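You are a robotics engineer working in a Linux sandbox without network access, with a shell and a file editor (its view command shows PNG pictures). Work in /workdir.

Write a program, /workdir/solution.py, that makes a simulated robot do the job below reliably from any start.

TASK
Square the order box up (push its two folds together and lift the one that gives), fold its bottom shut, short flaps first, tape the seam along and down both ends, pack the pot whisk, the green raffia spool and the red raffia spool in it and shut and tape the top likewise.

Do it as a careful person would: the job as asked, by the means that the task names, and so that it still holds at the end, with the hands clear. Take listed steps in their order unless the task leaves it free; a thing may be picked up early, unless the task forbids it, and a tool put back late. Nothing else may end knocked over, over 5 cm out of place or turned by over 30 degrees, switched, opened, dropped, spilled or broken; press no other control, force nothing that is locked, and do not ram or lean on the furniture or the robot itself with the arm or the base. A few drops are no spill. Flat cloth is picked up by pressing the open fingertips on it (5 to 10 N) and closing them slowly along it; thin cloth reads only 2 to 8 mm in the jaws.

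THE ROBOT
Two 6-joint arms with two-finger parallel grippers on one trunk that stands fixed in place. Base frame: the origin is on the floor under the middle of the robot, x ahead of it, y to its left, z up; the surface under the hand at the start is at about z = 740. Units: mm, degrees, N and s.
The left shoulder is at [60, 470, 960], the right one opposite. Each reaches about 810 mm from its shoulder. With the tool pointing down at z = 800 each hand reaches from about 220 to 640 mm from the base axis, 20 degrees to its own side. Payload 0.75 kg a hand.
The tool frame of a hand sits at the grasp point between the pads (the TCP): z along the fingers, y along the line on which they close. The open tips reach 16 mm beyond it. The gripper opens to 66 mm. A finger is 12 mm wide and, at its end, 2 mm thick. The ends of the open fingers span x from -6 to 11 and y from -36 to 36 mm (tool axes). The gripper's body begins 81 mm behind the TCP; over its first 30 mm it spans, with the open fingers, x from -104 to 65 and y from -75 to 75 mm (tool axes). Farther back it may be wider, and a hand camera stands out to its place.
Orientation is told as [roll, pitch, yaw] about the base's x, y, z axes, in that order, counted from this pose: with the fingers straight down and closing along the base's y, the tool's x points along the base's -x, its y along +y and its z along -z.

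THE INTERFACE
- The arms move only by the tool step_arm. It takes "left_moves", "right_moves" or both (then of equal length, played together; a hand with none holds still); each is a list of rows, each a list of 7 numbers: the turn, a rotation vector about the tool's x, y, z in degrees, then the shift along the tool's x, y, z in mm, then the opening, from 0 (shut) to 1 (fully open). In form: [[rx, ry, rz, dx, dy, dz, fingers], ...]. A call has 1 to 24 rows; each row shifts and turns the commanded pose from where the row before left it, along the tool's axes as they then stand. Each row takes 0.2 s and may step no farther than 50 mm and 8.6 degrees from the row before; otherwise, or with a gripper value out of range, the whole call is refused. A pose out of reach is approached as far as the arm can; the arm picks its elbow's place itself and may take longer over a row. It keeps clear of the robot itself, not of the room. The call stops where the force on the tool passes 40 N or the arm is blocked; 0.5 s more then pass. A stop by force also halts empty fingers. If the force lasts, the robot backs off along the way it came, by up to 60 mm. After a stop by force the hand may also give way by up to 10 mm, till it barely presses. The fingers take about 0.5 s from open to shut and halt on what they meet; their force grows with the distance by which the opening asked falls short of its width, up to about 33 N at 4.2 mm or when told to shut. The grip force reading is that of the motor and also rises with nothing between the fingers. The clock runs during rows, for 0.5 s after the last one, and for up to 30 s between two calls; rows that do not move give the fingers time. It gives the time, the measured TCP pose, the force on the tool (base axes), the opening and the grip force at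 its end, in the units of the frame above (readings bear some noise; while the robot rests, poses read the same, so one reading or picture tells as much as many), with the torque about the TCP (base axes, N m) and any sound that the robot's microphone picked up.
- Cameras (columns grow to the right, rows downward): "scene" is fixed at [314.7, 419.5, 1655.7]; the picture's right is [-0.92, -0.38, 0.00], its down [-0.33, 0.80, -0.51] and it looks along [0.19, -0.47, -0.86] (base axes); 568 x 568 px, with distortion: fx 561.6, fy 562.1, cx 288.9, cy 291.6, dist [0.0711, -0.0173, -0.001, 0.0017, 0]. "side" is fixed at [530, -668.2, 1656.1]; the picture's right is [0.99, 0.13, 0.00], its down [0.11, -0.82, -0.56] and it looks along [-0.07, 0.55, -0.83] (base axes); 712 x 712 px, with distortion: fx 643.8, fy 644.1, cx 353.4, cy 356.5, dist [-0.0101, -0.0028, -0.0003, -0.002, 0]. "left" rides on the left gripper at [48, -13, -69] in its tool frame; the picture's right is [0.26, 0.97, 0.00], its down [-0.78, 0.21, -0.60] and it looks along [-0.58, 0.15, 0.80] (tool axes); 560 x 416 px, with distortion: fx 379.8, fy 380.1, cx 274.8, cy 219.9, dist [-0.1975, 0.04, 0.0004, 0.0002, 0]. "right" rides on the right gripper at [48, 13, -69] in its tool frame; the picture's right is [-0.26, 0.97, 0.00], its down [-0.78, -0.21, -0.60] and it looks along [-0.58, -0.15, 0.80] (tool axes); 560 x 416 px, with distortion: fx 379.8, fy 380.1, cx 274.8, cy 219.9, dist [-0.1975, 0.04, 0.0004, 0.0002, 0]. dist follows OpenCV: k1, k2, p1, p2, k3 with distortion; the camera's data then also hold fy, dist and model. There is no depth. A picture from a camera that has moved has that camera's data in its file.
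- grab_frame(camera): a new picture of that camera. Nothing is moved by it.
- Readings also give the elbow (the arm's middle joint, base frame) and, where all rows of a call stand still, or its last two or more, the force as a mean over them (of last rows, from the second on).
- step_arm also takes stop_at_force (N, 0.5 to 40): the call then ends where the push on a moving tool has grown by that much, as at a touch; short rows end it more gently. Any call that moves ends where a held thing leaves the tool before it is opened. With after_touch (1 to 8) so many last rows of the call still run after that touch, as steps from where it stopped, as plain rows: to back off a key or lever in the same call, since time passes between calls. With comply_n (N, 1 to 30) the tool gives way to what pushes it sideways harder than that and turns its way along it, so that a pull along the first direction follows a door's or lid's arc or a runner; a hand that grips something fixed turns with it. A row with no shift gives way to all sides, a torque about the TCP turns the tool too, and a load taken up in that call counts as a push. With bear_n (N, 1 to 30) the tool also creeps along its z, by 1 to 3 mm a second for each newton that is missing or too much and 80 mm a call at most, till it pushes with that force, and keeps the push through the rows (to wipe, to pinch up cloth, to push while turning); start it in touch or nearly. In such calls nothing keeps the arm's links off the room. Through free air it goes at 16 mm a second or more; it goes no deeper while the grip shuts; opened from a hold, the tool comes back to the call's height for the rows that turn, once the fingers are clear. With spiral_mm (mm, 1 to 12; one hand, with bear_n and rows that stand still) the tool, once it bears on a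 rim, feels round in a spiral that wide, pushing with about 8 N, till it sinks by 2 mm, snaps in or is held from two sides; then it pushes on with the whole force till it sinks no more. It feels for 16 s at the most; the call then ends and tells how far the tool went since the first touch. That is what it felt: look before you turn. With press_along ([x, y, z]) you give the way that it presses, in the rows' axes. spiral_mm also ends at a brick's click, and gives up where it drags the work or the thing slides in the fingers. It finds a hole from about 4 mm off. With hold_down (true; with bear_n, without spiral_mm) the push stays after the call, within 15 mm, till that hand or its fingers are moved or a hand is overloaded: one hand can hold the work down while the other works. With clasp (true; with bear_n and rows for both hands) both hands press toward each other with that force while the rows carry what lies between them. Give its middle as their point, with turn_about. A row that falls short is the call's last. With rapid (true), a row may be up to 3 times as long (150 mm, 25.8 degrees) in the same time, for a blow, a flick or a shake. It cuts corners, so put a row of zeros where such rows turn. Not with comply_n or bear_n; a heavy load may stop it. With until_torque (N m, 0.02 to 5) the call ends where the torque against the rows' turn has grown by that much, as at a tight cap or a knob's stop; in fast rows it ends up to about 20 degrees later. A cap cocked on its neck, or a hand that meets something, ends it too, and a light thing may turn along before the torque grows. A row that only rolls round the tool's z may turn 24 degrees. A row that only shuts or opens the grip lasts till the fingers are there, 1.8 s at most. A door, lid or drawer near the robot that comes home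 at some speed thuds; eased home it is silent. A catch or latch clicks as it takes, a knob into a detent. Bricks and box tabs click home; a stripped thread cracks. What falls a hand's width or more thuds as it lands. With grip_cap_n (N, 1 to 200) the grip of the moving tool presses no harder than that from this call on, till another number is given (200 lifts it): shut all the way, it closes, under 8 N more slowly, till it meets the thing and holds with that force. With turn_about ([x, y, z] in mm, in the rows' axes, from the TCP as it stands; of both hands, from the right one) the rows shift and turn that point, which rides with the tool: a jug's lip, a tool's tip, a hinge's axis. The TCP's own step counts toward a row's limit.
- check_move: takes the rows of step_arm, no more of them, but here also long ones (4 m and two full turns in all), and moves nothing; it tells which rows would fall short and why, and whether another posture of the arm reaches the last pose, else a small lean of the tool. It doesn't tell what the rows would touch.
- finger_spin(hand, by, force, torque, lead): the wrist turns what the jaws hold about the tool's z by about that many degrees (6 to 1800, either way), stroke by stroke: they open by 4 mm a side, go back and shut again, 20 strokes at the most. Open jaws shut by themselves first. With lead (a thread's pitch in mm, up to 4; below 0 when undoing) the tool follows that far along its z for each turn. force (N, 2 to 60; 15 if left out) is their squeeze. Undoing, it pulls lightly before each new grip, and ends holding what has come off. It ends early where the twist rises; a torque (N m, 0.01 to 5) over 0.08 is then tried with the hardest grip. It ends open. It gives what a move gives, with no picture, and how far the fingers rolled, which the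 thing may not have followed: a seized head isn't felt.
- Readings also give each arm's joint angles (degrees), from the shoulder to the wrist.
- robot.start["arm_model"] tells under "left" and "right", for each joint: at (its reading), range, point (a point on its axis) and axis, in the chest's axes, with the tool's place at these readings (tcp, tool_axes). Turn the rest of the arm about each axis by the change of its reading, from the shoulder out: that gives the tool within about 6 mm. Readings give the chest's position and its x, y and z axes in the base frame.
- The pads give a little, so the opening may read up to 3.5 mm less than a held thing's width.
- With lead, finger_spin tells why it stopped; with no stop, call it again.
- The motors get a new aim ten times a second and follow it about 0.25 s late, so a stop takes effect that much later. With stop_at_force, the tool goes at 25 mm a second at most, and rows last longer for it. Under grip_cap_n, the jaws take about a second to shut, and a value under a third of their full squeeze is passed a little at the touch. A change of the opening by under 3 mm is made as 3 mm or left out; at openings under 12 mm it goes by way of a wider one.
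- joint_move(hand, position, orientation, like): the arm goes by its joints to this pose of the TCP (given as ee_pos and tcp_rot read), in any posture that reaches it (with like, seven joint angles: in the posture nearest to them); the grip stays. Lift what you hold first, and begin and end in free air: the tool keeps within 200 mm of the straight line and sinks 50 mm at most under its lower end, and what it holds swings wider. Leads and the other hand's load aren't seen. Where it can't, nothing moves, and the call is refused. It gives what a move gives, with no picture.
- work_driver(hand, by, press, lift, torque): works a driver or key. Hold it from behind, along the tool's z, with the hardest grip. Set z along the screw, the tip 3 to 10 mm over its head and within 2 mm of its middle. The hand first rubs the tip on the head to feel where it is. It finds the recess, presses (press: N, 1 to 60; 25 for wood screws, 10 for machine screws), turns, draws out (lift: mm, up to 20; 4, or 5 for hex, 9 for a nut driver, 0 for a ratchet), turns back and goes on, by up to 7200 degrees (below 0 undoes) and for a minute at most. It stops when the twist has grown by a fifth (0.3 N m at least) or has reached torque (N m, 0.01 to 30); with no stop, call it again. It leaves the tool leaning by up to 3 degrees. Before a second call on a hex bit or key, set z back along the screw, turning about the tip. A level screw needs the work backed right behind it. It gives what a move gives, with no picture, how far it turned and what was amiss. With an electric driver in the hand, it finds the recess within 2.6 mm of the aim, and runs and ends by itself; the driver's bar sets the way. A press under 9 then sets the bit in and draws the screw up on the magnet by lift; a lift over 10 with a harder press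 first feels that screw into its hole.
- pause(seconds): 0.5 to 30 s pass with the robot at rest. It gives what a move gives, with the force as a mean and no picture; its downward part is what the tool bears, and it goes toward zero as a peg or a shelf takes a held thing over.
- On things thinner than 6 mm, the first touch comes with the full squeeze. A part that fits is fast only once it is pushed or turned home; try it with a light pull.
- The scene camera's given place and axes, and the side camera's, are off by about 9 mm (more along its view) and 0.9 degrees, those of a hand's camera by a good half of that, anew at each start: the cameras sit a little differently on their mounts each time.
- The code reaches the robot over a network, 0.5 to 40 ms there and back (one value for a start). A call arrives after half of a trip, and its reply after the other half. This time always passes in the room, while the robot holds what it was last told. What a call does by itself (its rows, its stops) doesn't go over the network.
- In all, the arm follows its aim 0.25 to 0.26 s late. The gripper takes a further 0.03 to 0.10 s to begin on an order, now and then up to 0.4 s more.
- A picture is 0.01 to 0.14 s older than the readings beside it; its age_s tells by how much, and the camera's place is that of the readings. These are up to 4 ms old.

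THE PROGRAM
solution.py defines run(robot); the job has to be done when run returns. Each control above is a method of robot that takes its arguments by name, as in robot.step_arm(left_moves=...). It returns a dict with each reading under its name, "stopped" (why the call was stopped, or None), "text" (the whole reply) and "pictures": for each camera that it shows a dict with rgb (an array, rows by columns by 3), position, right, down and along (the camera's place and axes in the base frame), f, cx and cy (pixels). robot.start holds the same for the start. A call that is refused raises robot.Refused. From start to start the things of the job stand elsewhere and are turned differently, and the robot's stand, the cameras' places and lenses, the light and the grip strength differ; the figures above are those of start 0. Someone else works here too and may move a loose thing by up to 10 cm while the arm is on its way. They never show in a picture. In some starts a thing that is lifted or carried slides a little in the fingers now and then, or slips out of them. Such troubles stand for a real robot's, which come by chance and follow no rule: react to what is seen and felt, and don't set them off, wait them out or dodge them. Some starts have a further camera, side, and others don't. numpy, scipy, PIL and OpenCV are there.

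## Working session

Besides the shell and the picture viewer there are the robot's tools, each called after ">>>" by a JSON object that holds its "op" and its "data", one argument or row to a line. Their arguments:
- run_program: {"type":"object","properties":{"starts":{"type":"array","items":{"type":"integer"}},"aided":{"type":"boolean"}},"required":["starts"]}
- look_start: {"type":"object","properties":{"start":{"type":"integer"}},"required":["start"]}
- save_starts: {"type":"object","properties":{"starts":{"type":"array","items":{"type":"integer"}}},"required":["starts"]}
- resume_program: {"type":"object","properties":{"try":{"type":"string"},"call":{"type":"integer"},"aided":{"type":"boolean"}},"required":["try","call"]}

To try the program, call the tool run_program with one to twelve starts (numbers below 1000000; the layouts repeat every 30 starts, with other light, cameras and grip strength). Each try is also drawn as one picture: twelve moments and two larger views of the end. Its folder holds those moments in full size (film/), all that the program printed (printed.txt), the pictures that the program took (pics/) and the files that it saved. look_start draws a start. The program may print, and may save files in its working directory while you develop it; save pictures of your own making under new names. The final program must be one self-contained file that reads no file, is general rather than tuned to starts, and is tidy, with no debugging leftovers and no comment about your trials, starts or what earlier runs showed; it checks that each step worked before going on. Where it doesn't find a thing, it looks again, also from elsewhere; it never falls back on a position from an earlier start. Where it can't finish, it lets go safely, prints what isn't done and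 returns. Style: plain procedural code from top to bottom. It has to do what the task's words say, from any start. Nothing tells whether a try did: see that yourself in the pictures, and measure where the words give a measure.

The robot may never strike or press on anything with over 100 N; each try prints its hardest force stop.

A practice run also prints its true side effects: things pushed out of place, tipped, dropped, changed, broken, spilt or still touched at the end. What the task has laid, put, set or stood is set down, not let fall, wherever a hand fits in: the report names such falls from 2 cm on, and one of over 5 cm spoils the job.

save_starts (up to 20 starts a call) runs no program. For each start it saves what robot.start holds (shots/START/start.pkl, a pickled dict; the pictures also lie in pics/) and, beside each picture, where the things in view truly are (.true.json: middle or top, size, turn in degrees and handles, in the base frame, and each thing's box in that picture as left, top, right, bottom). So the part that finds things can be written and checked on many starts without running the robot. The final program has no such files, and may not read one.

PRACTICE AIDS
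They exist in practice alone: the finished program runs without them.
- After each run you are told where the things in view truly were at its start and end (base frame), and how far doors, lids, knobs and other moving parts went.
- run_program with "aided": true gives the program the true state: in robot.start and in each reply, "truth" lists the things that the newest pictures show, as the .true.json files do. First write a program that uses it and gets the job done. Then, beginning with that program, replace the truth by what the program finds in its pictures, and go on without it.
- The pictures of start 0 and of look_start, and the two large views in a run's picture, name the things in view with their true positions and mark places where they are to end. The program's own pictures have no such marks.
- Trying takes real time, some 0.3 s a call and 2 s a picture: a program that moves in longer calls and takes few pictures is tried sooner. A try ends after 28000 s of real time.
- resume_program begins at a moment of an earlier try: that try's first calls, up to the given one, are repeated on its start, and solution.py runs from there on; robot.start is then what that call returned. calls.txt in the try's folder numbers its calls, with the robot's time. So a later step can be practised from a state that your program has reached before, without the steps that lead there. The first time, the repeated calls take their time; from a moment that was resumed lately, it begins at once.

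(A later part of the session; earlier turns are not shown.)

>>> {"op": "run_program", "data": {
  "starts": [2,4,5,6,18,3],
  "aided": true
}}

```text
start 2: the program ran to its end; ended at 403 s after 224 calls; force stops 4, the hardest at 40 N; side effects: none; picture: runs/086_start2/film.png
truly, at the start (base frame, mm): order box middle [439.0, -192.0, 742.0], turned -98.0 degrees; pot whisk middle [381.0, 177.0, 764.0], turned -168.0 degrees; order box inside top [385.0, -185.0, 818.0], turned -98.0 degrees; green raffia spool middle [577.0, 145.0, 768.0], turned 142.0 degrees; red raffia spool middle [285.0, 51.0, 768.0], turned 89.0 degrees; order box back wall middle [418.0, -341.0, 751.0], turned to 178.0 degrees (shut 90.0, open 0.0); order box back bottom flap middle [320.0, -327.0, 751.0], turned to 0.0 degrees (shut 90.0, open 0.0); order box back top flap middle [516.0, -355.0, 751.0], turned to 0.0 degrees (shut 90.0, open 0.0); order box right wall middle [409.0, -403.0, 744.0], turned to 2.0 degrees (shut 90.0, open 0.0); order box right bottom flap middle [315.0, -390.0, 744.0], turned to -0.0 degrees (shut 90.0, open 0.0); order box right top flap middle [504.0, -416.0, 744.0], turned to -0.0 degrees (shut 90.0, open 0.0); order box front bottom flap middle [341.0, -179.0, 742.0], turned to 0.0 degrees (shut 90.0, open 0.0); order box front top flap middle [537.0, -206.0, 742.0], turned to 0.0 degrees (shut 90.0, open 0.0); order box left wall middle [448.0, -130.0, 748.0], turned to 2.0 degrees (shut 90.0, open 0.0); order box left bottom flap middle [354.0, -117.0, 748.0], turned to 0.0 degrees (shut 90.0, open 0.0); order box left top flap middle [542.0, -144.0, 748.0], turned to 0.0 degrees (shut 90.0, open 0.0)
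truly, at the end (base frame, mm): order box middle [361.0, -115.0, 876.0], turned -20.0 degrees; pot whisk middle [454.0, 176.0, 765.0], turned -89.0 degrees; order box inside top [388.0, -43.0, 931.0], turned -20.0 degrees; green raffia spool middle [579.0, 256.0, 768.0], turned 142.0 degrees; red raffia spool middle [453.0, 254.0, 768.0], turned 89.0 degrees; order box front bottom flap middle [360.0, -117.0, 975.0], turned to -2.9 degrees (shut 90.0, open 0.0); order box left bottom flap middle [295.0, -11.0, 932.0], turned to 91.2 degrees (shut 90.0, open 0.0); order box back bottom flap middle [412.0, 5.0, 968.0], turned to 37.0 degrees (shut 90.0, open 0.0); order box left wall middle [260.0, 4.0, 876.0], turned to 87.4 degrees (shut 90.0, open 0.0); order box back wall middle [420.0, 26.0, 876.0], turned to 92.6 degrees (shut 90.0, open 0.0); order box right bottom flap middle [486.0, -78.0, 931.0], turned to 93.6 degrees (shut 90.0, open 0.0); order box left top flap middle [260.0, 4.0, 782.0], turned to 0.0 degrees (shut 90.0, open 0.0); order box front top flap middle [360.0, -117.0, 778.0], turned to -3.2 degrees (shut 90.0, open 0.0); order box right wall middle [521.0, -93.0, 876.0], turned to 87.4 degrees (shut 90.0, open 0.0); order box back top flap middle [420.0, 26.0, 778.0], turned to 0.9 degrees (shut 90.0, open 0.0); order box right top flap middle [521.0, -93.0, 782.0], turned to 0.0 degrees (shut 90.0, open 0.0)
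truly, parts that move: order box back wall turns from 90 (shut) to 0 (open) degrees: 178 at the start, 45 to 178 on the way, 92.6 at the end; order box back bottom flap turns from 90 (shut) to 0 (open) degrees: 0 at the start, -13.4 to 57.7 on the way, 37 at the end; order box back top flap turns from 90 (shut) to 0 (open) degrees: 0 at the start, -0.9 to 2.2 on the way, 0.9 at the end; order box right wall turns from 90 (shut) to 0 (open) degrees: 2 at the start, 2 to 135 on the way, 87.4 at the end; order box right bottom flap turns from 90 (shut) to 0 (open) degrees: -0 at the start, -11.3 to 158 on the way, 93.6 at the end; order box right top flap turns from 90 (shut) to 0 (open) degrees: -0 at the start, -0 to -0 on the way, 0 at the end; order box front bottom flap turns from 90 (shut) to 0 (open) degrees: 0 at the start, -16.6 to 19.4 on the way, -2.9 at the end; order box front top flap turns from 90 (shut) to 0 (open) degrees: 0 at the start, -9.5 to 3.5 on the way, -3.2 at the end

start 4: the program ran to its end; ended at 958 s after 516 calls; force stops 0; side effects: none; picture: runs/086_start4/film.png
truly, at the start (base frame, mm): order box middle [452.0, -71.0, 742.0], turned -98.0 degrees; pot whisk middle [396.0, 185.0, 764.0], turned 110.0 degrees; order box inside top [398.0, -63.0, 818.0], turned -98.0 degrees; green raffia spool middle [489.0, 318.0, 768.0], turned -18.0 degrees; red raffia spool middle [603.0, 228.0, 768.0], turned -92.0 degrees; order box front bottom flap middle [354.0, -57.0, 742.0], turned to 0.0 degrees (shut 90.0, open 0.0); order box left bottom flap middle [367.0, 4.0, 748.0], turned to 0.0 degrees (shut 90.0, open 0.0); order box left wall middle [461.0, -9.0, 748.0], turned to 2.0 degrees (shut 90.0,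 open 0.0); order box back bottom flap middle [333.0, -206.0, 751.0], turned to 0.0 degrees (shut 90.0, open 0.0); order box back wall middle [431.0, -219.0, 751.0], turned to 178.0 degrees (shut 90.0, open 0.0); order box left top flap middle [555.0, -22.0, 748.0], turned to 0.0 degrees (shut 90.0, open 0.0); order box front top flap middle [550.0, -85.0, 742.0], turned to 0.0 degrees (shut 90.0, open 0.0); order box right bottom flap middle [328.0, -268.0, 744.0], turned to -0.0 degrees (shut 90.0, open 0.0); order box right wall middle [422.0, -282.0, 744.0], turned to 2.0 degrees (shut 90.0, open 0.0); order box back top flap middle [529.0, -233.0, 751.0], turned to 0.0 degrees (shut 90.0, open 0.0); order box right top flap middle [516.0, -295.0, 744.0], turned to -0.0 degrees (shut 90.0, open 0.0)
truly, at the end (base frame, mm): order box middle [603.0, -253.0, 742.0], turned 2.0 degrees; pot whisk middle [461.0, 195.0, 765.0], turned 91.0 degrees; order box inside top [605.0, -307.0, 818.0], turned 2.0 degrees; green raffia spool middle [489.0, 318.0, 768.0], turned -18.0 degrees; red raffia spool middle [594.0, 276.0, 768.0], turned -93.0 degrees; order box back bottom flap middle [612.0, -336.0, 865.0], turned to 53.3 degrees (shut 90.0, open 0.0); order box back top flap middle [607.0, -154.0, 891.0], turned to 6.8 degrees (shut 90.0, open 0.0); order box back wall middle [610.0, -252.0, 895.0], turned to 92.6 degrees (shut 90.0, open 0.0); order box right bottom flap middle [709.0, -305.0, 820.0], turned to 91.4 degrees (shut 90.0, open 0.0); order box left top flap middle [465.0, -162.0, 819.0], turned to 1.0 degrees (shut 90.0, open 0.0); red tape gun middle [572.0, -431.0, 769.0], turned -12.0 degrees; order box left bottom flap middle [507.0, -312.0, 817.0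], turned to 91.0 degrees (shut 90.0, open 0.0); order box right wall middle [746.0, -248.0, 819.0], turned to 87.4 degrees (shut 90.0, open 0.0); order box front bottom flap middle [606.0, -351.0, 742.0], turned to 0.4 degrees (shut 90.0, open 0.0); order box left wall middle [467.0, -257.0, 819.0], turned to 87.4 degrees (shut 90.0, open 0.0); order box front top flap middle [600.0, -154.0, 743.0], turned to 2.0 degrees (shut 90.0, open 0.0)
truly, parts that move: order box front bottom flap turns from 90 (shut) to 0 (open) degrees: 0 at the start, -15.2 to 22.4 on the way, 0.4 at the end; order box left bottom flap turns from 90 (shut) to 0 (open) degrees: 0 at the start, -12.6 to 154.7 on the way, 91 at the end; order box left wall turns from 90 (shut) to 0 (open) degrees: 2 at the start, 2 to 135 on the way, 87.4 at the end; order box back bottom flap turns from 90 (shut) to 0 (open) degrees: 0 at the start, -13.6 to 90.6 on the way, 53.3 at the end; order box back wall turns from 90 (shut) to 0 (open) degrees: 178 at the start, 45 to 178 on the way, 92.6 at the end; order box left top flap turns from 90 (shut) to 0 (open) degrees: 0 at the start, 0 to 1.2 on the way, 1 at the end; order box front top flap turns from 90 (shut) to 0 (open) degrees: 0 at the start, -11.4 to 11 on the way, 2 at the end; order box right bottom flap turns from 90 (shut) to 0 (open) degrees: -0 at the start, -11.5 to 156.9 on the way, 91.4 at the end

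start 5: the program ran to its end; ended at 680 s after 355 calls; force stops 2, the hardest at 40 N; side effects: none; picture: runs/086_start5/film.png
truly, at the start (base frame, mm): order box middle [548.0, -264.0, 742.0], turned -86.0 degrees; pot whisk middle [374.0, 50.0, 764.0], turned 25.0 degrees; order box inside top [493.0, -267.0, 818.0], turned -86.0 degrees; green raffia spool middle [505.0, 148.0, 768.0], turned -73.0 degrees; red raffia spool middle [501.0, 16.0, 768.0], turned 127.0 degrees; order box front bottom flap middle [449.0, -270.0, 742.0], turned to 0.0 degrees (shut 90.0, open 0.0); order box left bottom flap middle [449.0, -208.0, 748.0], turned to 0.0 degrees (shut 90.0, open 0.0); order box back bottom flap middle [459.0, -420.0, 751.0], turned to 0.0 degrees (shut 90.0, open 0.0); order box left wall middle [543.0, -201.0, 748.0], turned to 2.0 degrees (shut 90.0, open 0.0); order box back wall middle [558.0, -413.0, 751.0], turned to 178.0 degrees (shut 90.0, open 0.0); order box right bottom flap middle [467.0, -482.0, 744.0], turned to -0.0 degrees (shut 90.0, open 0.0); order box front top flap middle [646.0, -257.0, 742.0], turned to 0.0 degrees (shut 90.0, open 0.0); order box left top flap middle [638.0, -195.0, 748.0], turned to 0.0 degrees (shut 90.0, open 0.0); order box back top flap middle [656.0, -407.0, 751.0], turned to 0.0 degrees (shut 90.0, open 0.0); red tape gun middle [532.0, -633.0, 769.0], turned 34.0 degrees
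truly, at the end (base frame, mm): order box middle [331.0, -119.0, 876.0], turned -53.0 degrees; pot whisk middle [453.0, 175.0, 765.0], turned 91.0 degrees; order box inside top [392.0, -73.0, 931.0], turned -53.0 degrees; green raffia spool middle [501.0, 256.0, 768.0], turned -73.0 degrees; red raffia spool middle [418.0, 253.0, 768.0], turned 127.0 degrees; order box front bottom flap middle [331.0, -119.0, 975.0], turned to 0.4 degrees (shut 90.0, open 0.0); order box left bottom flap middle [331.0, 4.0, 931.0], turned to 92.6 degrees (shut 90.0, open 0.0); order box left wall middle [309.0, 35.0, 876.0], turned to 87.4 degrees (shut 90.0, open 0.0); order box right bottom flap middle [456.0, -155.0, 931.0], turned to 93.3 degrees (shut 90.0, open 0.0); order box back bottom flap middle [432.0, -50.0, 960.0], turned to 53.4 degrees (shut 90.0, open 0.0); order box right wall middle [478.0, -186.0, 876.0], turned to 87.4 degrees (shut 90.0, open 0.0); order box left top flap middle [309.0, 35.0, 782.0], turned to 0.0 degrees (shut 90.0, open 0.0); order box front top flap middle [331.0, -119.0, 778.0], turned to 0.8 degrees (shut 90.0, open 0.0); order box back wall middle [457.0, -32.0, 876.0], turned to 92.6 degrees (shut 90.0, open 0.0); order box right top flap middle [478.0, -186.0, 782.0], turned to 0.0 degrees (shut 90.0, open 0.0); order box back top flap middle [457.0, -32.0, 778.0], turned to 0.0 degrees (shut 90.0, open 0.0)
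truly, parts that move: order box front bottom flap turns from 90 (shut) to 0 (open) degrees: 0 at the start, -8.1 to 21.5 on the way, 0.4 at the end; order box left bottom flap turns from 90 (shut) to 0 (open) degrees: 0 at the start, -12.1 to 155.9 on the way, 92.6 at the end; order box back bottom flap turns from 90 (shut) to 0 (open) degrees: 0 at the start, -14.8 to 90.5 on the way, 53.4 at the end; order box left wall turns from 90 (shut) to 0 (open) degrees: 2 at the start, 2 to 135 on the way, 87.4 at the end; order box back wall turns from 90 (shut) to 0 (open) degrees: 178 at the start, 45 to 178 on the way, 92.6 at the end; order box right bottom flap turns from 90 (shut) to 0 (open) degrees: -0 at the start, -11.8 to 156.8 on the way, 93.3 at the end; order box front top flap turns from 90 (shut) to 0 (open) degrees: 0 at the start, -7.8 to 14.4 on the way, 0.8 at the end; order box left top flap turns from 90 (shut) to 0 (open) degrees: 0 at the start, 0 to 0 on the way, 0 at the end

start 6: the program ran to its end; ended at 312 s after 180 calls; force stops 0; side effects: none; picture: runs/086_start6/film.png
truly, at the start (base frame, mm): order box middle [425.0, -85.0, 742.0], turned -90.0 degrees; pot whisk middle [478.0, 112.0, 764.0], turned -99.0 degrees; order box inside top [370.0, -85.0, 818.0], turned -90.0 degrees; green raffia spool middle [341.0, 249.0, 768.0], turned -45.0 degrees; red raffia spool middle [601.0, 241.0, 768.0], turned -105.0 degrees; order box left bottom flap middle [330.0, -22.0, 748.0], turned to 0.0 degrees (shut 90.0, open 0.0); order box front bottom flap middle [326.0, -85.0, 742.0], turned to 0.0 degrees (shut 90.0, open 0.0); order box left wall middle [425.0, -22.0, 748.0], turned to 2.0 degrees (shut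 90.0, open 0.0); order box back bottom flap middle [326.0, -235.0, 751.0], turned to 0.0 degrees (shut 90.0, open 0.0); order box back wall middle [425.0, -235.0, 751.0], turned to 178.0 degrees (shut 90.0, open 0.0); order box right bottom flap middle [330.0, -298.0, 744.0], turned to -0.0 degrees (shut 90.0, open 0.0); order box left top flap middle [520.0, -22.0, 748.0], turned to 0.0 degrees (shut 90.0, open 0.0); order box front top flap middle [524.0, -85.0, 742.0], turned to 0.0 degrees (shut 90.0, open 0.0); order box right wall middle [425.0, -298.0, 744.0], turned to 2.0 degrees (shut 90.0, open 0.0); order box back top flap middle [524.0, -235.0, 751.0], turned to 0.0 degrees (shut 90.0, open 0.0)
truly, at the end (base frame, mm): order box middle [369.0, -135.0, 876.0], turned -20.0 degrees; pot whisk middle [455.0, 179.0, 765.0], turned -91.0 degrees; order box inside top [395.0, -63.0, 931.0], turned -20.0 degrees; green raffia spool middle [341.0, 249.0, 768.0], turned -45.0 degrees; red raffia spool middle [587.0, 264.0, 768.0], turned -106.0 degrees; order box front bottom flap middle [370.0, -133.0, 975.0], turned to 3.6 degrees (shut 90.0, open 0.0); order box left bottom flap middle [303.0, -31.0, 931.0], turned to 93.9 degrees (shut 90.0, open 0.0); order box back bottom flap middle [422.0, -7.0, 972.0], turned to 23.1 degrees (shut 90.0, open 0.0); order box left wall middle [267.0, -16.0, 876.0], turned to 87.4 degrees (shut 90.0, open 0.0); order box back wall middle [428.0, 7.0, 876.0], turned to 92.6 degrees (shut 90.0, open 0.0); order box right bottom flap middle [494.0, -97.0, 931.0], turned to 93.2 degrees (shut 90.0, open 0.0); order box front top flap middle [369.0, -135.0, 778.0], turned to -0.1 degrees (shut 90.0, open 0.0); order box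 left top flap middle [267.0, -16.0, 782.0], turned to -0.0 degrees (shut 90.0, open 0.0); order box right wall middle [529.0, -112.0, 876.0], turned to 87.4 degrees (shut 90.0, open 0.0); order box back top flap middle [427.0, 6.0, 778.0], turned to 1.5 degrees (shut 90.0, open 0.0); order box right top flap middle [529.0, -112.0, 782.0], turned to 0.1 degrees (shut 90.0, open 0.0)
truly, parts that move: order box left bottom flap turns from 90 (shut) to 0 (open) degrees: 0 at the start, -11.9 to 155 on the way, 93.9 at the end; order box front bottom flap turns from 90 (shut) to 0 (open) degrees: 0 at the start, 0 to 20 on the way, 3.6 at the end; order box left wall turns from 90 (shut) to 0 (open) degrees: 2 at the start, 2 to 135 on the way, 87.4 at the end; order box back bottom flap turns from 90 (shut) to 0 (open) degrees: 0 at the start, -12.1 to 34.2 on the way, 23.1 at the end; order box back wall turns from 90 (shut) to 0 (open) degrees: 178 at the start, 45 to 178 on the way, 92.6 at the end; order box right bottom flap turns from 90 (shut) to 0 (open) degrees: -0 at the start, -12 to 157.4 on the way, 93.2 at the end; order box left top flap turns from 90 (shut) to 0 (open) degrees: 0 at the start, 0 to 0 on the way, -0 at the end; order box front top flap turns from 90 (shut) to 0 (open) degrees: 0 at the start, -5.9 to 4.4 on the way, -0.1 at the end

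start 18: the program ran to its end; ended at 261 s after 135 calls; force stops 0; side effects: none; picture: runs/086_start18/film.png
truly, at the start (base frame, mm): order box middle [436.0, -108.0, 742.0], turned -62.0 degrees; pot whisk middle [463.0, 170.0, 764.0], turned -97.0 degrees; order box inside top [387.0, -134.0, 818.0], turned -62.0 degrees; green raffia spool middle [468.0, 328.0, 768.0], turned 128.0 degrees; red raffia spool middle [677.0, 214.0, 768.0], turned -115.0 degrees; order box left bottom flap middle [323.0, -97.0, 748.0], turned to 0.0 degrees (shut 90.0, open 0.0); order box left wall middle [407.0, -53.0, 748.0], turned to 2.0 degrees (shut 90.0, open 0.0); order box front bottom flap middle [348.0, -154.0, 742.0], turned to 0.0 degrees (shut 90.0, open 0.0); order box left top flap middle [491.0, -9.0, 748.0], turned to 0.0 degrees (shut 90.0, open 0.0); order box front top flap middle [523.0, -62.0, 742.0], turned to 0.0 degrees (shut 90.0, open 0.0); order box back bottom flap middle [418.0, -287.0, 751.0], turned to 0.0 degrees (shut 90.0, open 0.0); order box back wall middle [505.0, -241.0, 751.0], turned to 178.0 degrees (shut 90.0, open 0.0); order box back top flap middle [593.0, -195.0, 751.0], turned to 0.0 degrees (shut 90.0, open 0.0); order box right bottom flap middle [451.0, -341.0, 744.0], turned to -0.0 degrees (shut 90.0, open 0.0); order box right top flap middle [619.0, -252.0, 744.0], turned to -0.0 degrees (shut 90.0, open 0.0)
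truly, at the end (base frame, mm): order box middle [460.0, 234.0, 742.0], turned -100.0 degrees; pot whisk middle [483.0, 388.0, 764.0], turned 79.0 degrees; order box inside top [407.0, 243.0, 818.0], turned -100.0 degrees; green raffia spool middle [493.0, 433.0, 768.0], turned 126.0 degrees; red raffia spool middle [604.0, 415.0, 768.0], turned -108.0 degrees; order box back bottom flap middle [343.0, 139.0, 842.0], turned to 0.1 degrees (shut 90.0, open 0.0); order box left bottom flap middle [381.0, 331.0, 794.0], turned to 0.0 degrees (shut 90.0, open 0.0); order box back wall middle [440.0, 121.0, 842.0], turned to 139.8 degrees (shut 90.0, open 0.0); order box left wall middle [475.0, 314.0, 794.0], turned to 40.2 degrees (shut 90.0, open 0.0); order box front bottom flap middle [363.0, 251.0, 742.0], turned to 0.2 degrees (shut 90.0, open 0.0); order box back top flap middle [537.0, 104.0, 842.0], turned to 0.1 degrees (shut 90.0, open 0.0); order box left top flap middle [568.0, 297.0, 793.0], turned to 0.7 degrees (shut 90.0, open 0.0); order box right bottom flap middle [332.0, 58.0, 791.0], turned to 0.0 degrees (shut 90.0, open 0.0); order box right wall middle [425.0, 41.0, 791.0], turned to 40.2 degrees (shut 90.0, open 0.0); red tape gun middle [501.0, -464.0, 769.0], turned 14.0 degrees; order box front top flap middle [557.0, 216.0, 742.0], turned to 0.0 degrees (shut 90.0, open 0.0)
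truly, parts that move: order box left bottom flap turns from 90 (shut) to 0 (open) degrees: 0 at the start, 0 to 0 on the way, 0 at the end; order box left wall turns from 90 (shut) to 0 (open) degrees: 2 at the start, 2 to 98.7 on the way, 40.2 at the end; order box front bottom flap turns from 90 (shut) to 0 (open) degrees: 0 at the start, 0 to 0.2 on the way, 0.2 at the end; order box left top flap turns from 90 (shut) to 0 (open) degrees: 0 at the start, 0 to 0.7 on the way, 0.7 at the end; order box front top flap turns from 90 (shut) to 0 (open) degrees: 0 at the start, 0 to 0.1 on the way, 0 at the end; order box back bottom flap turns from 90 (shut) to 0 (open) degrees: 0 at the start, 0 to 0.1 on the way, 0.1 at the end; order box back wall turns from 90 (shut) to 0 (open) degrees: 178 at the start, 81.3 to 178 on the way, 139.8 at the end; order box back top flap turns from 90 (shut) to 0 (open) degrees: 0 at the start, 0 to 0.1 on the way, 0.1 at the end

start 3: the program ran to its end; ended at 421 s after 235 calls; force stops 0; side effects: none; picture: runs/086_start3/film.png
truly, at the start (base frame, mm): order box middle [455.0, -102.0, 742.0], turned -116.0 degrees; pot whisk middle [297.0, 252.0, 764.0], turned -175.0 degrees; order box inside top [405.0, -78.0, 818.0], turned -116.0 degrees; green raffia spool middle [457.0, 136.0, 768.0], turned 3.0 degrees; red raffia spool middle [433.0, 234.0, 768.0], turned 152.0 degrees; order box back bottom flap middle [301.0, -194.0, 751.0], turned to 0.0 degrees (shut 90.0, open 0.0); order box front bottom flap middle [365.0, -59.0, 742.0], turned to 0.0 degrees (shut 90.0, open 0.0); order box right bottom flap middle [277.0, -253.0, 744.0], turned to -0.0 degrees (shut 90.0, open 0.0);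 order box left bottom flap middle [396.0, -4.0, 748.0], turned to 0.0 degrees (shut 90.0, open 0.0); order box back wall middle [390.0, -237.0, 751.0], turned to 178.0 degrees (shut 90.0, open 0.0); order box right wall middle [363.0, -294.0, 744.0], turned to 2.0 degrees (shut 90.0, open 0.0); order box left wall middle [482.0, -45.0, 748.0], turned to 2.0 degrees (shut 90.0, open 0.0); order box back top flap middle [479.0, -280.0, 751.0], turned to 0.0 degrees (shut 90.0, open 0.0); order box front top flap middle [544.0, -145.0, 742.0], turned to 0.0 degrees (shut 90.0, open 0.0); leaflet middle [732.0, 20.0, 873.0], turned -90.0 degrees; order box left top flap middle [567.0, -87.0, 748.0], turned to 0.0 degrees (shut 90.0, open 0.0)
truly, at the end (base frame, mm): order box middle [437.0, 97.0, 921.0], turned -37.0 degrees; pot whisk middle [453.0, 232.0, 764.0], turned -90.0 degrees; order box inside top [461.0, 151.0, 847.0], turned -37.0 degrees; green raffia spool middle [412.0, 290.0, 768.0], turned 3.0 degrees; red raffia spool middle [508.0, 291.0, 768.0], turned 139.0 degrees; order box front top flap middle [377.0, 19.0, 917.0], turned to 1.3 degrees (shut 90.0, open 0.0); order box front bottom flap middle [497.0, 175.0, 919.0], turned to 7.8 degrees (shut 90.0, open 0.0); order box left wall middle [320.0, 189.0, 871.0], turned to 88.3 degrees (shut 90.0, open 0.0); order box left bottom flap middle [385.0, 211.0, 866.0], turned to 91.2 degrees (shut 90.0, open 0.0); order box left top flap middle [262.0, 114.0, 868.0], turned to 0.0 degrees (shut 90.0, open 0.0); order box right bottom flap middle [542.0, 90.0, 827.0], turned to 91.9 degrees (shut 90.0, open 0.0); order box back wall middle [421.0, 115.0, 769.0], turned to 91.7 degrees (shut 90.0,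 open 0.0); order box right wall middle [538.0, 23.0, 819.0], turned to 88.3 degrees (shut 90.0, open 0.0); order box back bottom flap middle [482.0, 192.0, 778.0], turned to 9.3 degrees (shut 90.0, open 0.0); order box back top flap middle [361.0, 37.0, 767.0], turned to 1.4 degrees (shut 90.0, open 0.0); order box right top flap middle [479.0, -52.0, 816.0], turned to 1.3 degrees (shut 90.0, open 0.0)
truly, parts that move: order box back bottom flap turns from 90 (shut) to 0 (open) degrees: 0 at the start, -14.8 to 22.1 on the way, 9.3 at the end; order box front bottom flap turns from 90 (shut) to 0 (open) degrees: 0 at the start, 0 to 21.2 on the way, 7.8 at the end; order box right bottom flap turns from 90 (shut) to 0 (open) degrees: -0 at the start, -11.9 to 157.1 on the way, 91.9 at the end; order box left bottom flap turns from 90 (shut) to 0 (open) degrees: 0 at the start, -12.1 to 155.8 on the way, 91.2 at the end; order box back wall turns from 90 (shut) to 0 (open) degrees: 178 at the start, 45 to 178 on the way, 91.7 at the end; order box right wall turns from 90 (shut) to 0 (open) degrees: 2 at the start, 2 to 135 on the way, 88.3 at the end; order box left wall turns from 90 (shut) to 0 (open) degrees: 2 at the start, 2 to 135 on the way, 88.3 at the end; order box back top flap turns from 90 (shut) to 0 (open) degrees: 0 at the start, 0 to 2.6 on the way, 1.4 at the end
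```

```bash
cd /workdir; ./M 135 086 | grep -vE "recognise|reach_for|^$|roller_off|tape_shades|^pack|^make_room"
```

```text
086_start18
#30 calibrate [474 -180 -63] min 0.89 T[471 -174 746] -62 wz L[9 1 1 -8 -30 45] R[-11 1 -2 17 6 -20]
square_up@110 #110 [428 -52 -93 35] 0.92 T[423 -47 788] -92 wz 0 th 36 bot 0 0 0 0
Stopped: the box does not look as it should. Not done: squaring the box up, shutting and taping its bottom, packing the pot whisk, pack
END T[450 178 792] -100 wz 0 th 40 bot 0 0 0 0 top 0 0 0 0 t 260.9
086_start2
#29 calibrate [427 -270 -99] min 0.90 T[429 -266 746] -98 wz L[5 4 -6 -1 -2 -17] R[-11 1 -0 21 3 -4]
 #89 slide:841 STOP 3 (right hand): 40 N ;
square_up@136 #136 [424 -95 -92 91] 0.92 T[424 -92 819] -92 wz 0 th 91 bot 0 0 0 0
stand_up@154 #154 [378 -140 -49 82 3 5 -2 5] 0.81 T[377 -137 876] -48 th 82 bot 0 0 0 1
seat@166 #166 [387 -151 -48 90 -1 -0 0 3] 0.79 T[387 -149 876] -47 th 90 bot -1 0 0 0
fold_shorts@177 #177 [386 -149 -49 87 90 90 1 2] 0.81 T[385 -148 876] -48 th 88 bot 91 94 0 0
 #189 fold_longs:1035 STOP 11 (left hand): the arm was blocked (hand on something outside);
 #190 fold_longs:1035 STOP 24 (left hand): the arm was blocked (hand on something outside);
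 #192 fold_longs:1035 STOP 15 (left hand): the arm was blocked (hand on something outside);
fold_longs: an arm is blocked
shut_and_tape@198 #198 [385 -84 -49 88 90 90 9 12] 0.86 T[386 -80 876] -48 th 87 bot 91 93 6 11
 #209 fold_longs:1035 STOP 5 (left hand): the arm was blocked (hand on something outside);
 #214 fold_longs:1039 STOP 4 (right hand): 40 N ;
 #215 fold_longs:1039 STOP 5 (right hand): 40 N ;
 #216 fold_longs:1039 STOP 6 (right hand): 40 N ;
fold_longs: an arm is blocked
 #219 find_box:684 heard: thud
shut_and_tape@222 #222 [390 -49 -21 88 90 90 -1 39] 0.92 T[390 -44 876] -20 th 87 bot 91 93 -2 37 top 0 0 -3 0
Stopped: the seam can't be taped. Not done: shutting and taping its bottom, packing the pot whisk, packing the green raffia spool, pack
END T[390 -44 876] -20 th 87 bot 91 93 -2 37 top 0 0 -3 0 t 402.6
086_start3
#30 calibrate [423 -175 -116] min 0.89 T[422 -169 746] -116 w L[-8 -1 -1 37 -8 -48] R[-7 -0 2 0 6 -4]
carry: the fingers have missed the red raffia spool
square_up@156 #156 [427 -31 -96 91] 0.92 T[424 -25 819] -95 wz 0 th 91 bot 0 0 0 0
stand_up@173 #173 [379 -138 -49 76 1 5 -1 6] 0.74 T[375 -133 876] -48 th 77 bot 0 0 0 0
seat@190 #190 [382 -148 -48 90 3 2 -1 6] 0.81 T[380 -145 876] -47 th 90 bot 0 -1 0 0
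fold_shorts@206 #206 [381 -150 -47 89 90 90 -1 4] 0.80 T[379 -146 876] -47 th 88 bot 92 93 0 0
 #215 fold_longs:1035 STOP 11 (left hand): the arm was blocked (hand on something outside);
 #217 fold_longs:1035 STOP 3 (left hand): the arm was blocked (hand on something outside);
 #219 fold_longs:1035 STOP 15 (left hand): the arm was blocked (hand on something outside);
fold_longs: an arm is blocked
Stopped: the box does not look as it should. Not done: shutting and taping its bottom, packing the pot whisk, packing the green raffia 
END T[440 98 844] -37 wz 3 th 88 bot 91 91 7 9 top 0 1 1 1 t 421.3
086_start4
#31 calibrate [441 -147 -98] min 0.90 T[442 -145 746] -98 wz L[4 4 -5 -8 4 30] R[-3 -2 4 9 -3 18]
square_up@107 #107 [428 -54 -92 90] 0.90 T[429 -54 819] -92 wz 0 th 91 bot 0 0 0 0
stand_up@124 #124 [374 -138 -50 76 -3 4 0 6] 0.84 T[375 -137 876] -50 th 77 bot 0 0 0 1
seat@139 #139 [383 -149 -49 89 -2 2 1 6] 0.84 T[382 -148 876] -48 th 91 bot 0 -1 0 1
fold_shorts@151 #151 [380 -147 -49 88 90 90 2 3] 0.81 T[381 -147 876] -49 th 87 bot 103 104 0 0
 #162 fold_longs:1035 STOP 11 (left hand): the arm was blocked (hand on something outside);
 #164 fold_longs:1035 STOP 4 (left hand): the arm was blocked (hand on something outside);
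shut_and_tape@174 #174 [389 -148 -41 89 90 90 89 90] 0.87 T[394 -136 886] -41 wz 99 th 88 bot 121 92 -5 26 top 0 0 1 4
tape: the gun's roller is not to be seen
shut_and_tape@215 #215 [385 -129 -53 88 90 90 90 91] 0.81 T[385 -128 876] -52 th 87 bot 93 92 -1 20
shut_and_tape@219 #219 [384 -128 -52 88 90 90 -1 24] 0.83 T[385 -128 876] -52 th 87 bot 93 92 -1 20
shut_and_tape@238 #238 [419 -118 -52 88 90 90 89 90] 0.80 T[416 -116 882] -52 th 87 bot 96 92 -14 34 top 0 0 2 17
tape: the gun's roller is not to be seen
shut_and_tape@276 #276 [410 -103 -52 87 90 90 90 90] 0.85 T[409 -102 876] -53 th 88 bot 92 92 -2 24 top 1 0 2 6
shut_and_tape@280 #280 [410 -103 -52 87 90 90 94 96] 0.84 T[409 -102 876] -53 th 88 bot 92 92 -2 24 top 1 0 2 6
shut_and_tape@299 #299 [448 -73 -49 86 90 90 90 90] 0.89 T[447 -77 876] -49 th 87 bot 92 92 -1 90 top 1 0 3 3
take_gun: the tape gun is not to be found
take_gun: the tape gun is not to be found
take_gun: the tape gun is not to be found
take_gun: the tape gun is not to be found
Stopped: the tape gun is not back in its place. Not done: shutting and taping its bottom, packing the pot whisk, packing the green raff
END T[606 -253 819] 2 wz 0 th 87 bot 91 91 0 53 top 1 0 2 6 t 958.3
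086_start5
#29 calibrate [553 -341 -87] min 0.88 T[553 -339 746] -86 wz L[6 3 1 -10 -16 -5] R[-9 -4 9 23 -16 -28]
square_up@126 #126 [426 -91 -92 92] 0.84 T[424 -92 819] -91 wz 0 th 90 bot 0 0 0 0
stand_up@142 #142 [379 -144 -48 79 -28 2 -3 6] 0.76 T[378 -144 876] -48 th 79 bot 0 0 0 1
seat@157 #157 [383 -146 -48 92 -53 2 -3 6] 0.76 T[382 -144 876] -48 th 92 bot 0 -1 0 1
fold_shorts@173 #173 [382 -147 -49 91 90 90 -3 6] 0.80 T[381 -146 876] -49 th 88 bot 92 93 0 1
 #185 fold_longs:1035 STOP 10 (left hand): the arm was blocked (hand on something outside);
 #186 fold_longs:1035 STOP 24 (left hand): the arm was blocked (hand on something outside);
shut_and_tape@196 #196 [362 -102 -52 93 90 90 90 90] 0.79 T[393 -133 887] -41 wz 98 th 88 bot 115 92 -8 32 top 0 0 0 6
tape: the gun's roller is not to be seen
shut_and_tape@234 #234 [382 -124 -52 90 90 90 91 91] 0.76 T[382 -121 876] -51 th 87 bot 93 92 -1 21
shut_and_tape@242 #242 [383 -124 -52 89 90 90 73 25] 0.80 T[382 -121 876] -51 th 87 bot 93 92 -1 21
shut_and_tape@261 #261 [381 -62 -55 92 90 90 90 90] 0.80 T[410 -99 876] -52 th 88 bot 92 95 1 90
 #288 touch:1161 STOP 7 (right hand): the arm was blocked;
 #301 settle:321 STOP 1 (right hand): 40 N ;
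 #302 touch:1161 STOP 4 (right hand): 40 N ;
shut_and_tape@345 #345 [395 -78 -53 89 90 90 90 91] 0.82 T[394 -76 876] -53 th 87 bot 92 93 0 53
shut_and_tape@353 #353 [395 -78 -53 89 90 90 63 109] 0.81 T[394 -76 876] -53 th 87 bot 92 93 0 53
Stopped: the seam can't be taped. Not done: shutting and taping its bottom, packing the pot whisk, packing the green raffia spool, pack
END T[394 -76 876] -53 th 87 bot 92 93 0 53 top 0 0 0 0 t 680.5
086_start6
#30 calibrate [423 -166 -91] min 0.89 T[425 -160 746] -90 wz L[-6 3 2 26 -12 20] R[-26 -1 6 47 13 -39]
square_up@112 #112 [427 -69 -93 90] 0.91 T[428 -66 819] -92 wz 0 th 91 bot 0 0 0 0
stand_up@129 #129 [375 -140 -50 80 -1 7 3 8] 0.76 T[377 -136 876] -48 th 81 bot 0 0 0 1
seat@144 #144 [383 -149 -48 90 0 4 4 7] 0.77 T[387 -145 876] -47 th 90 bot 0 0 0 1
fold_shorts@156 #156 [381 -145 -48 88 90 90 2 5] 0.79 T[383 -142 876] -47 th 87 bot 103 103 0 1
fold_longs: the left hand does not rest on level flaps
shut_and_tape@178 #178 [398 -67 -21 87 90 90 -19 26] 0.85 T[398 -64 876] -20 th 87 bot 93 93 3 23
Stopped: the seam can't be taped. Not done: shutting and taping its bottom, packing the pot whisk, packing the green raffia spool, pack
END T[398 -64 876] -20 th 87 bot 93 93 3 23 top 0 0 0 1 t 311.7
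```

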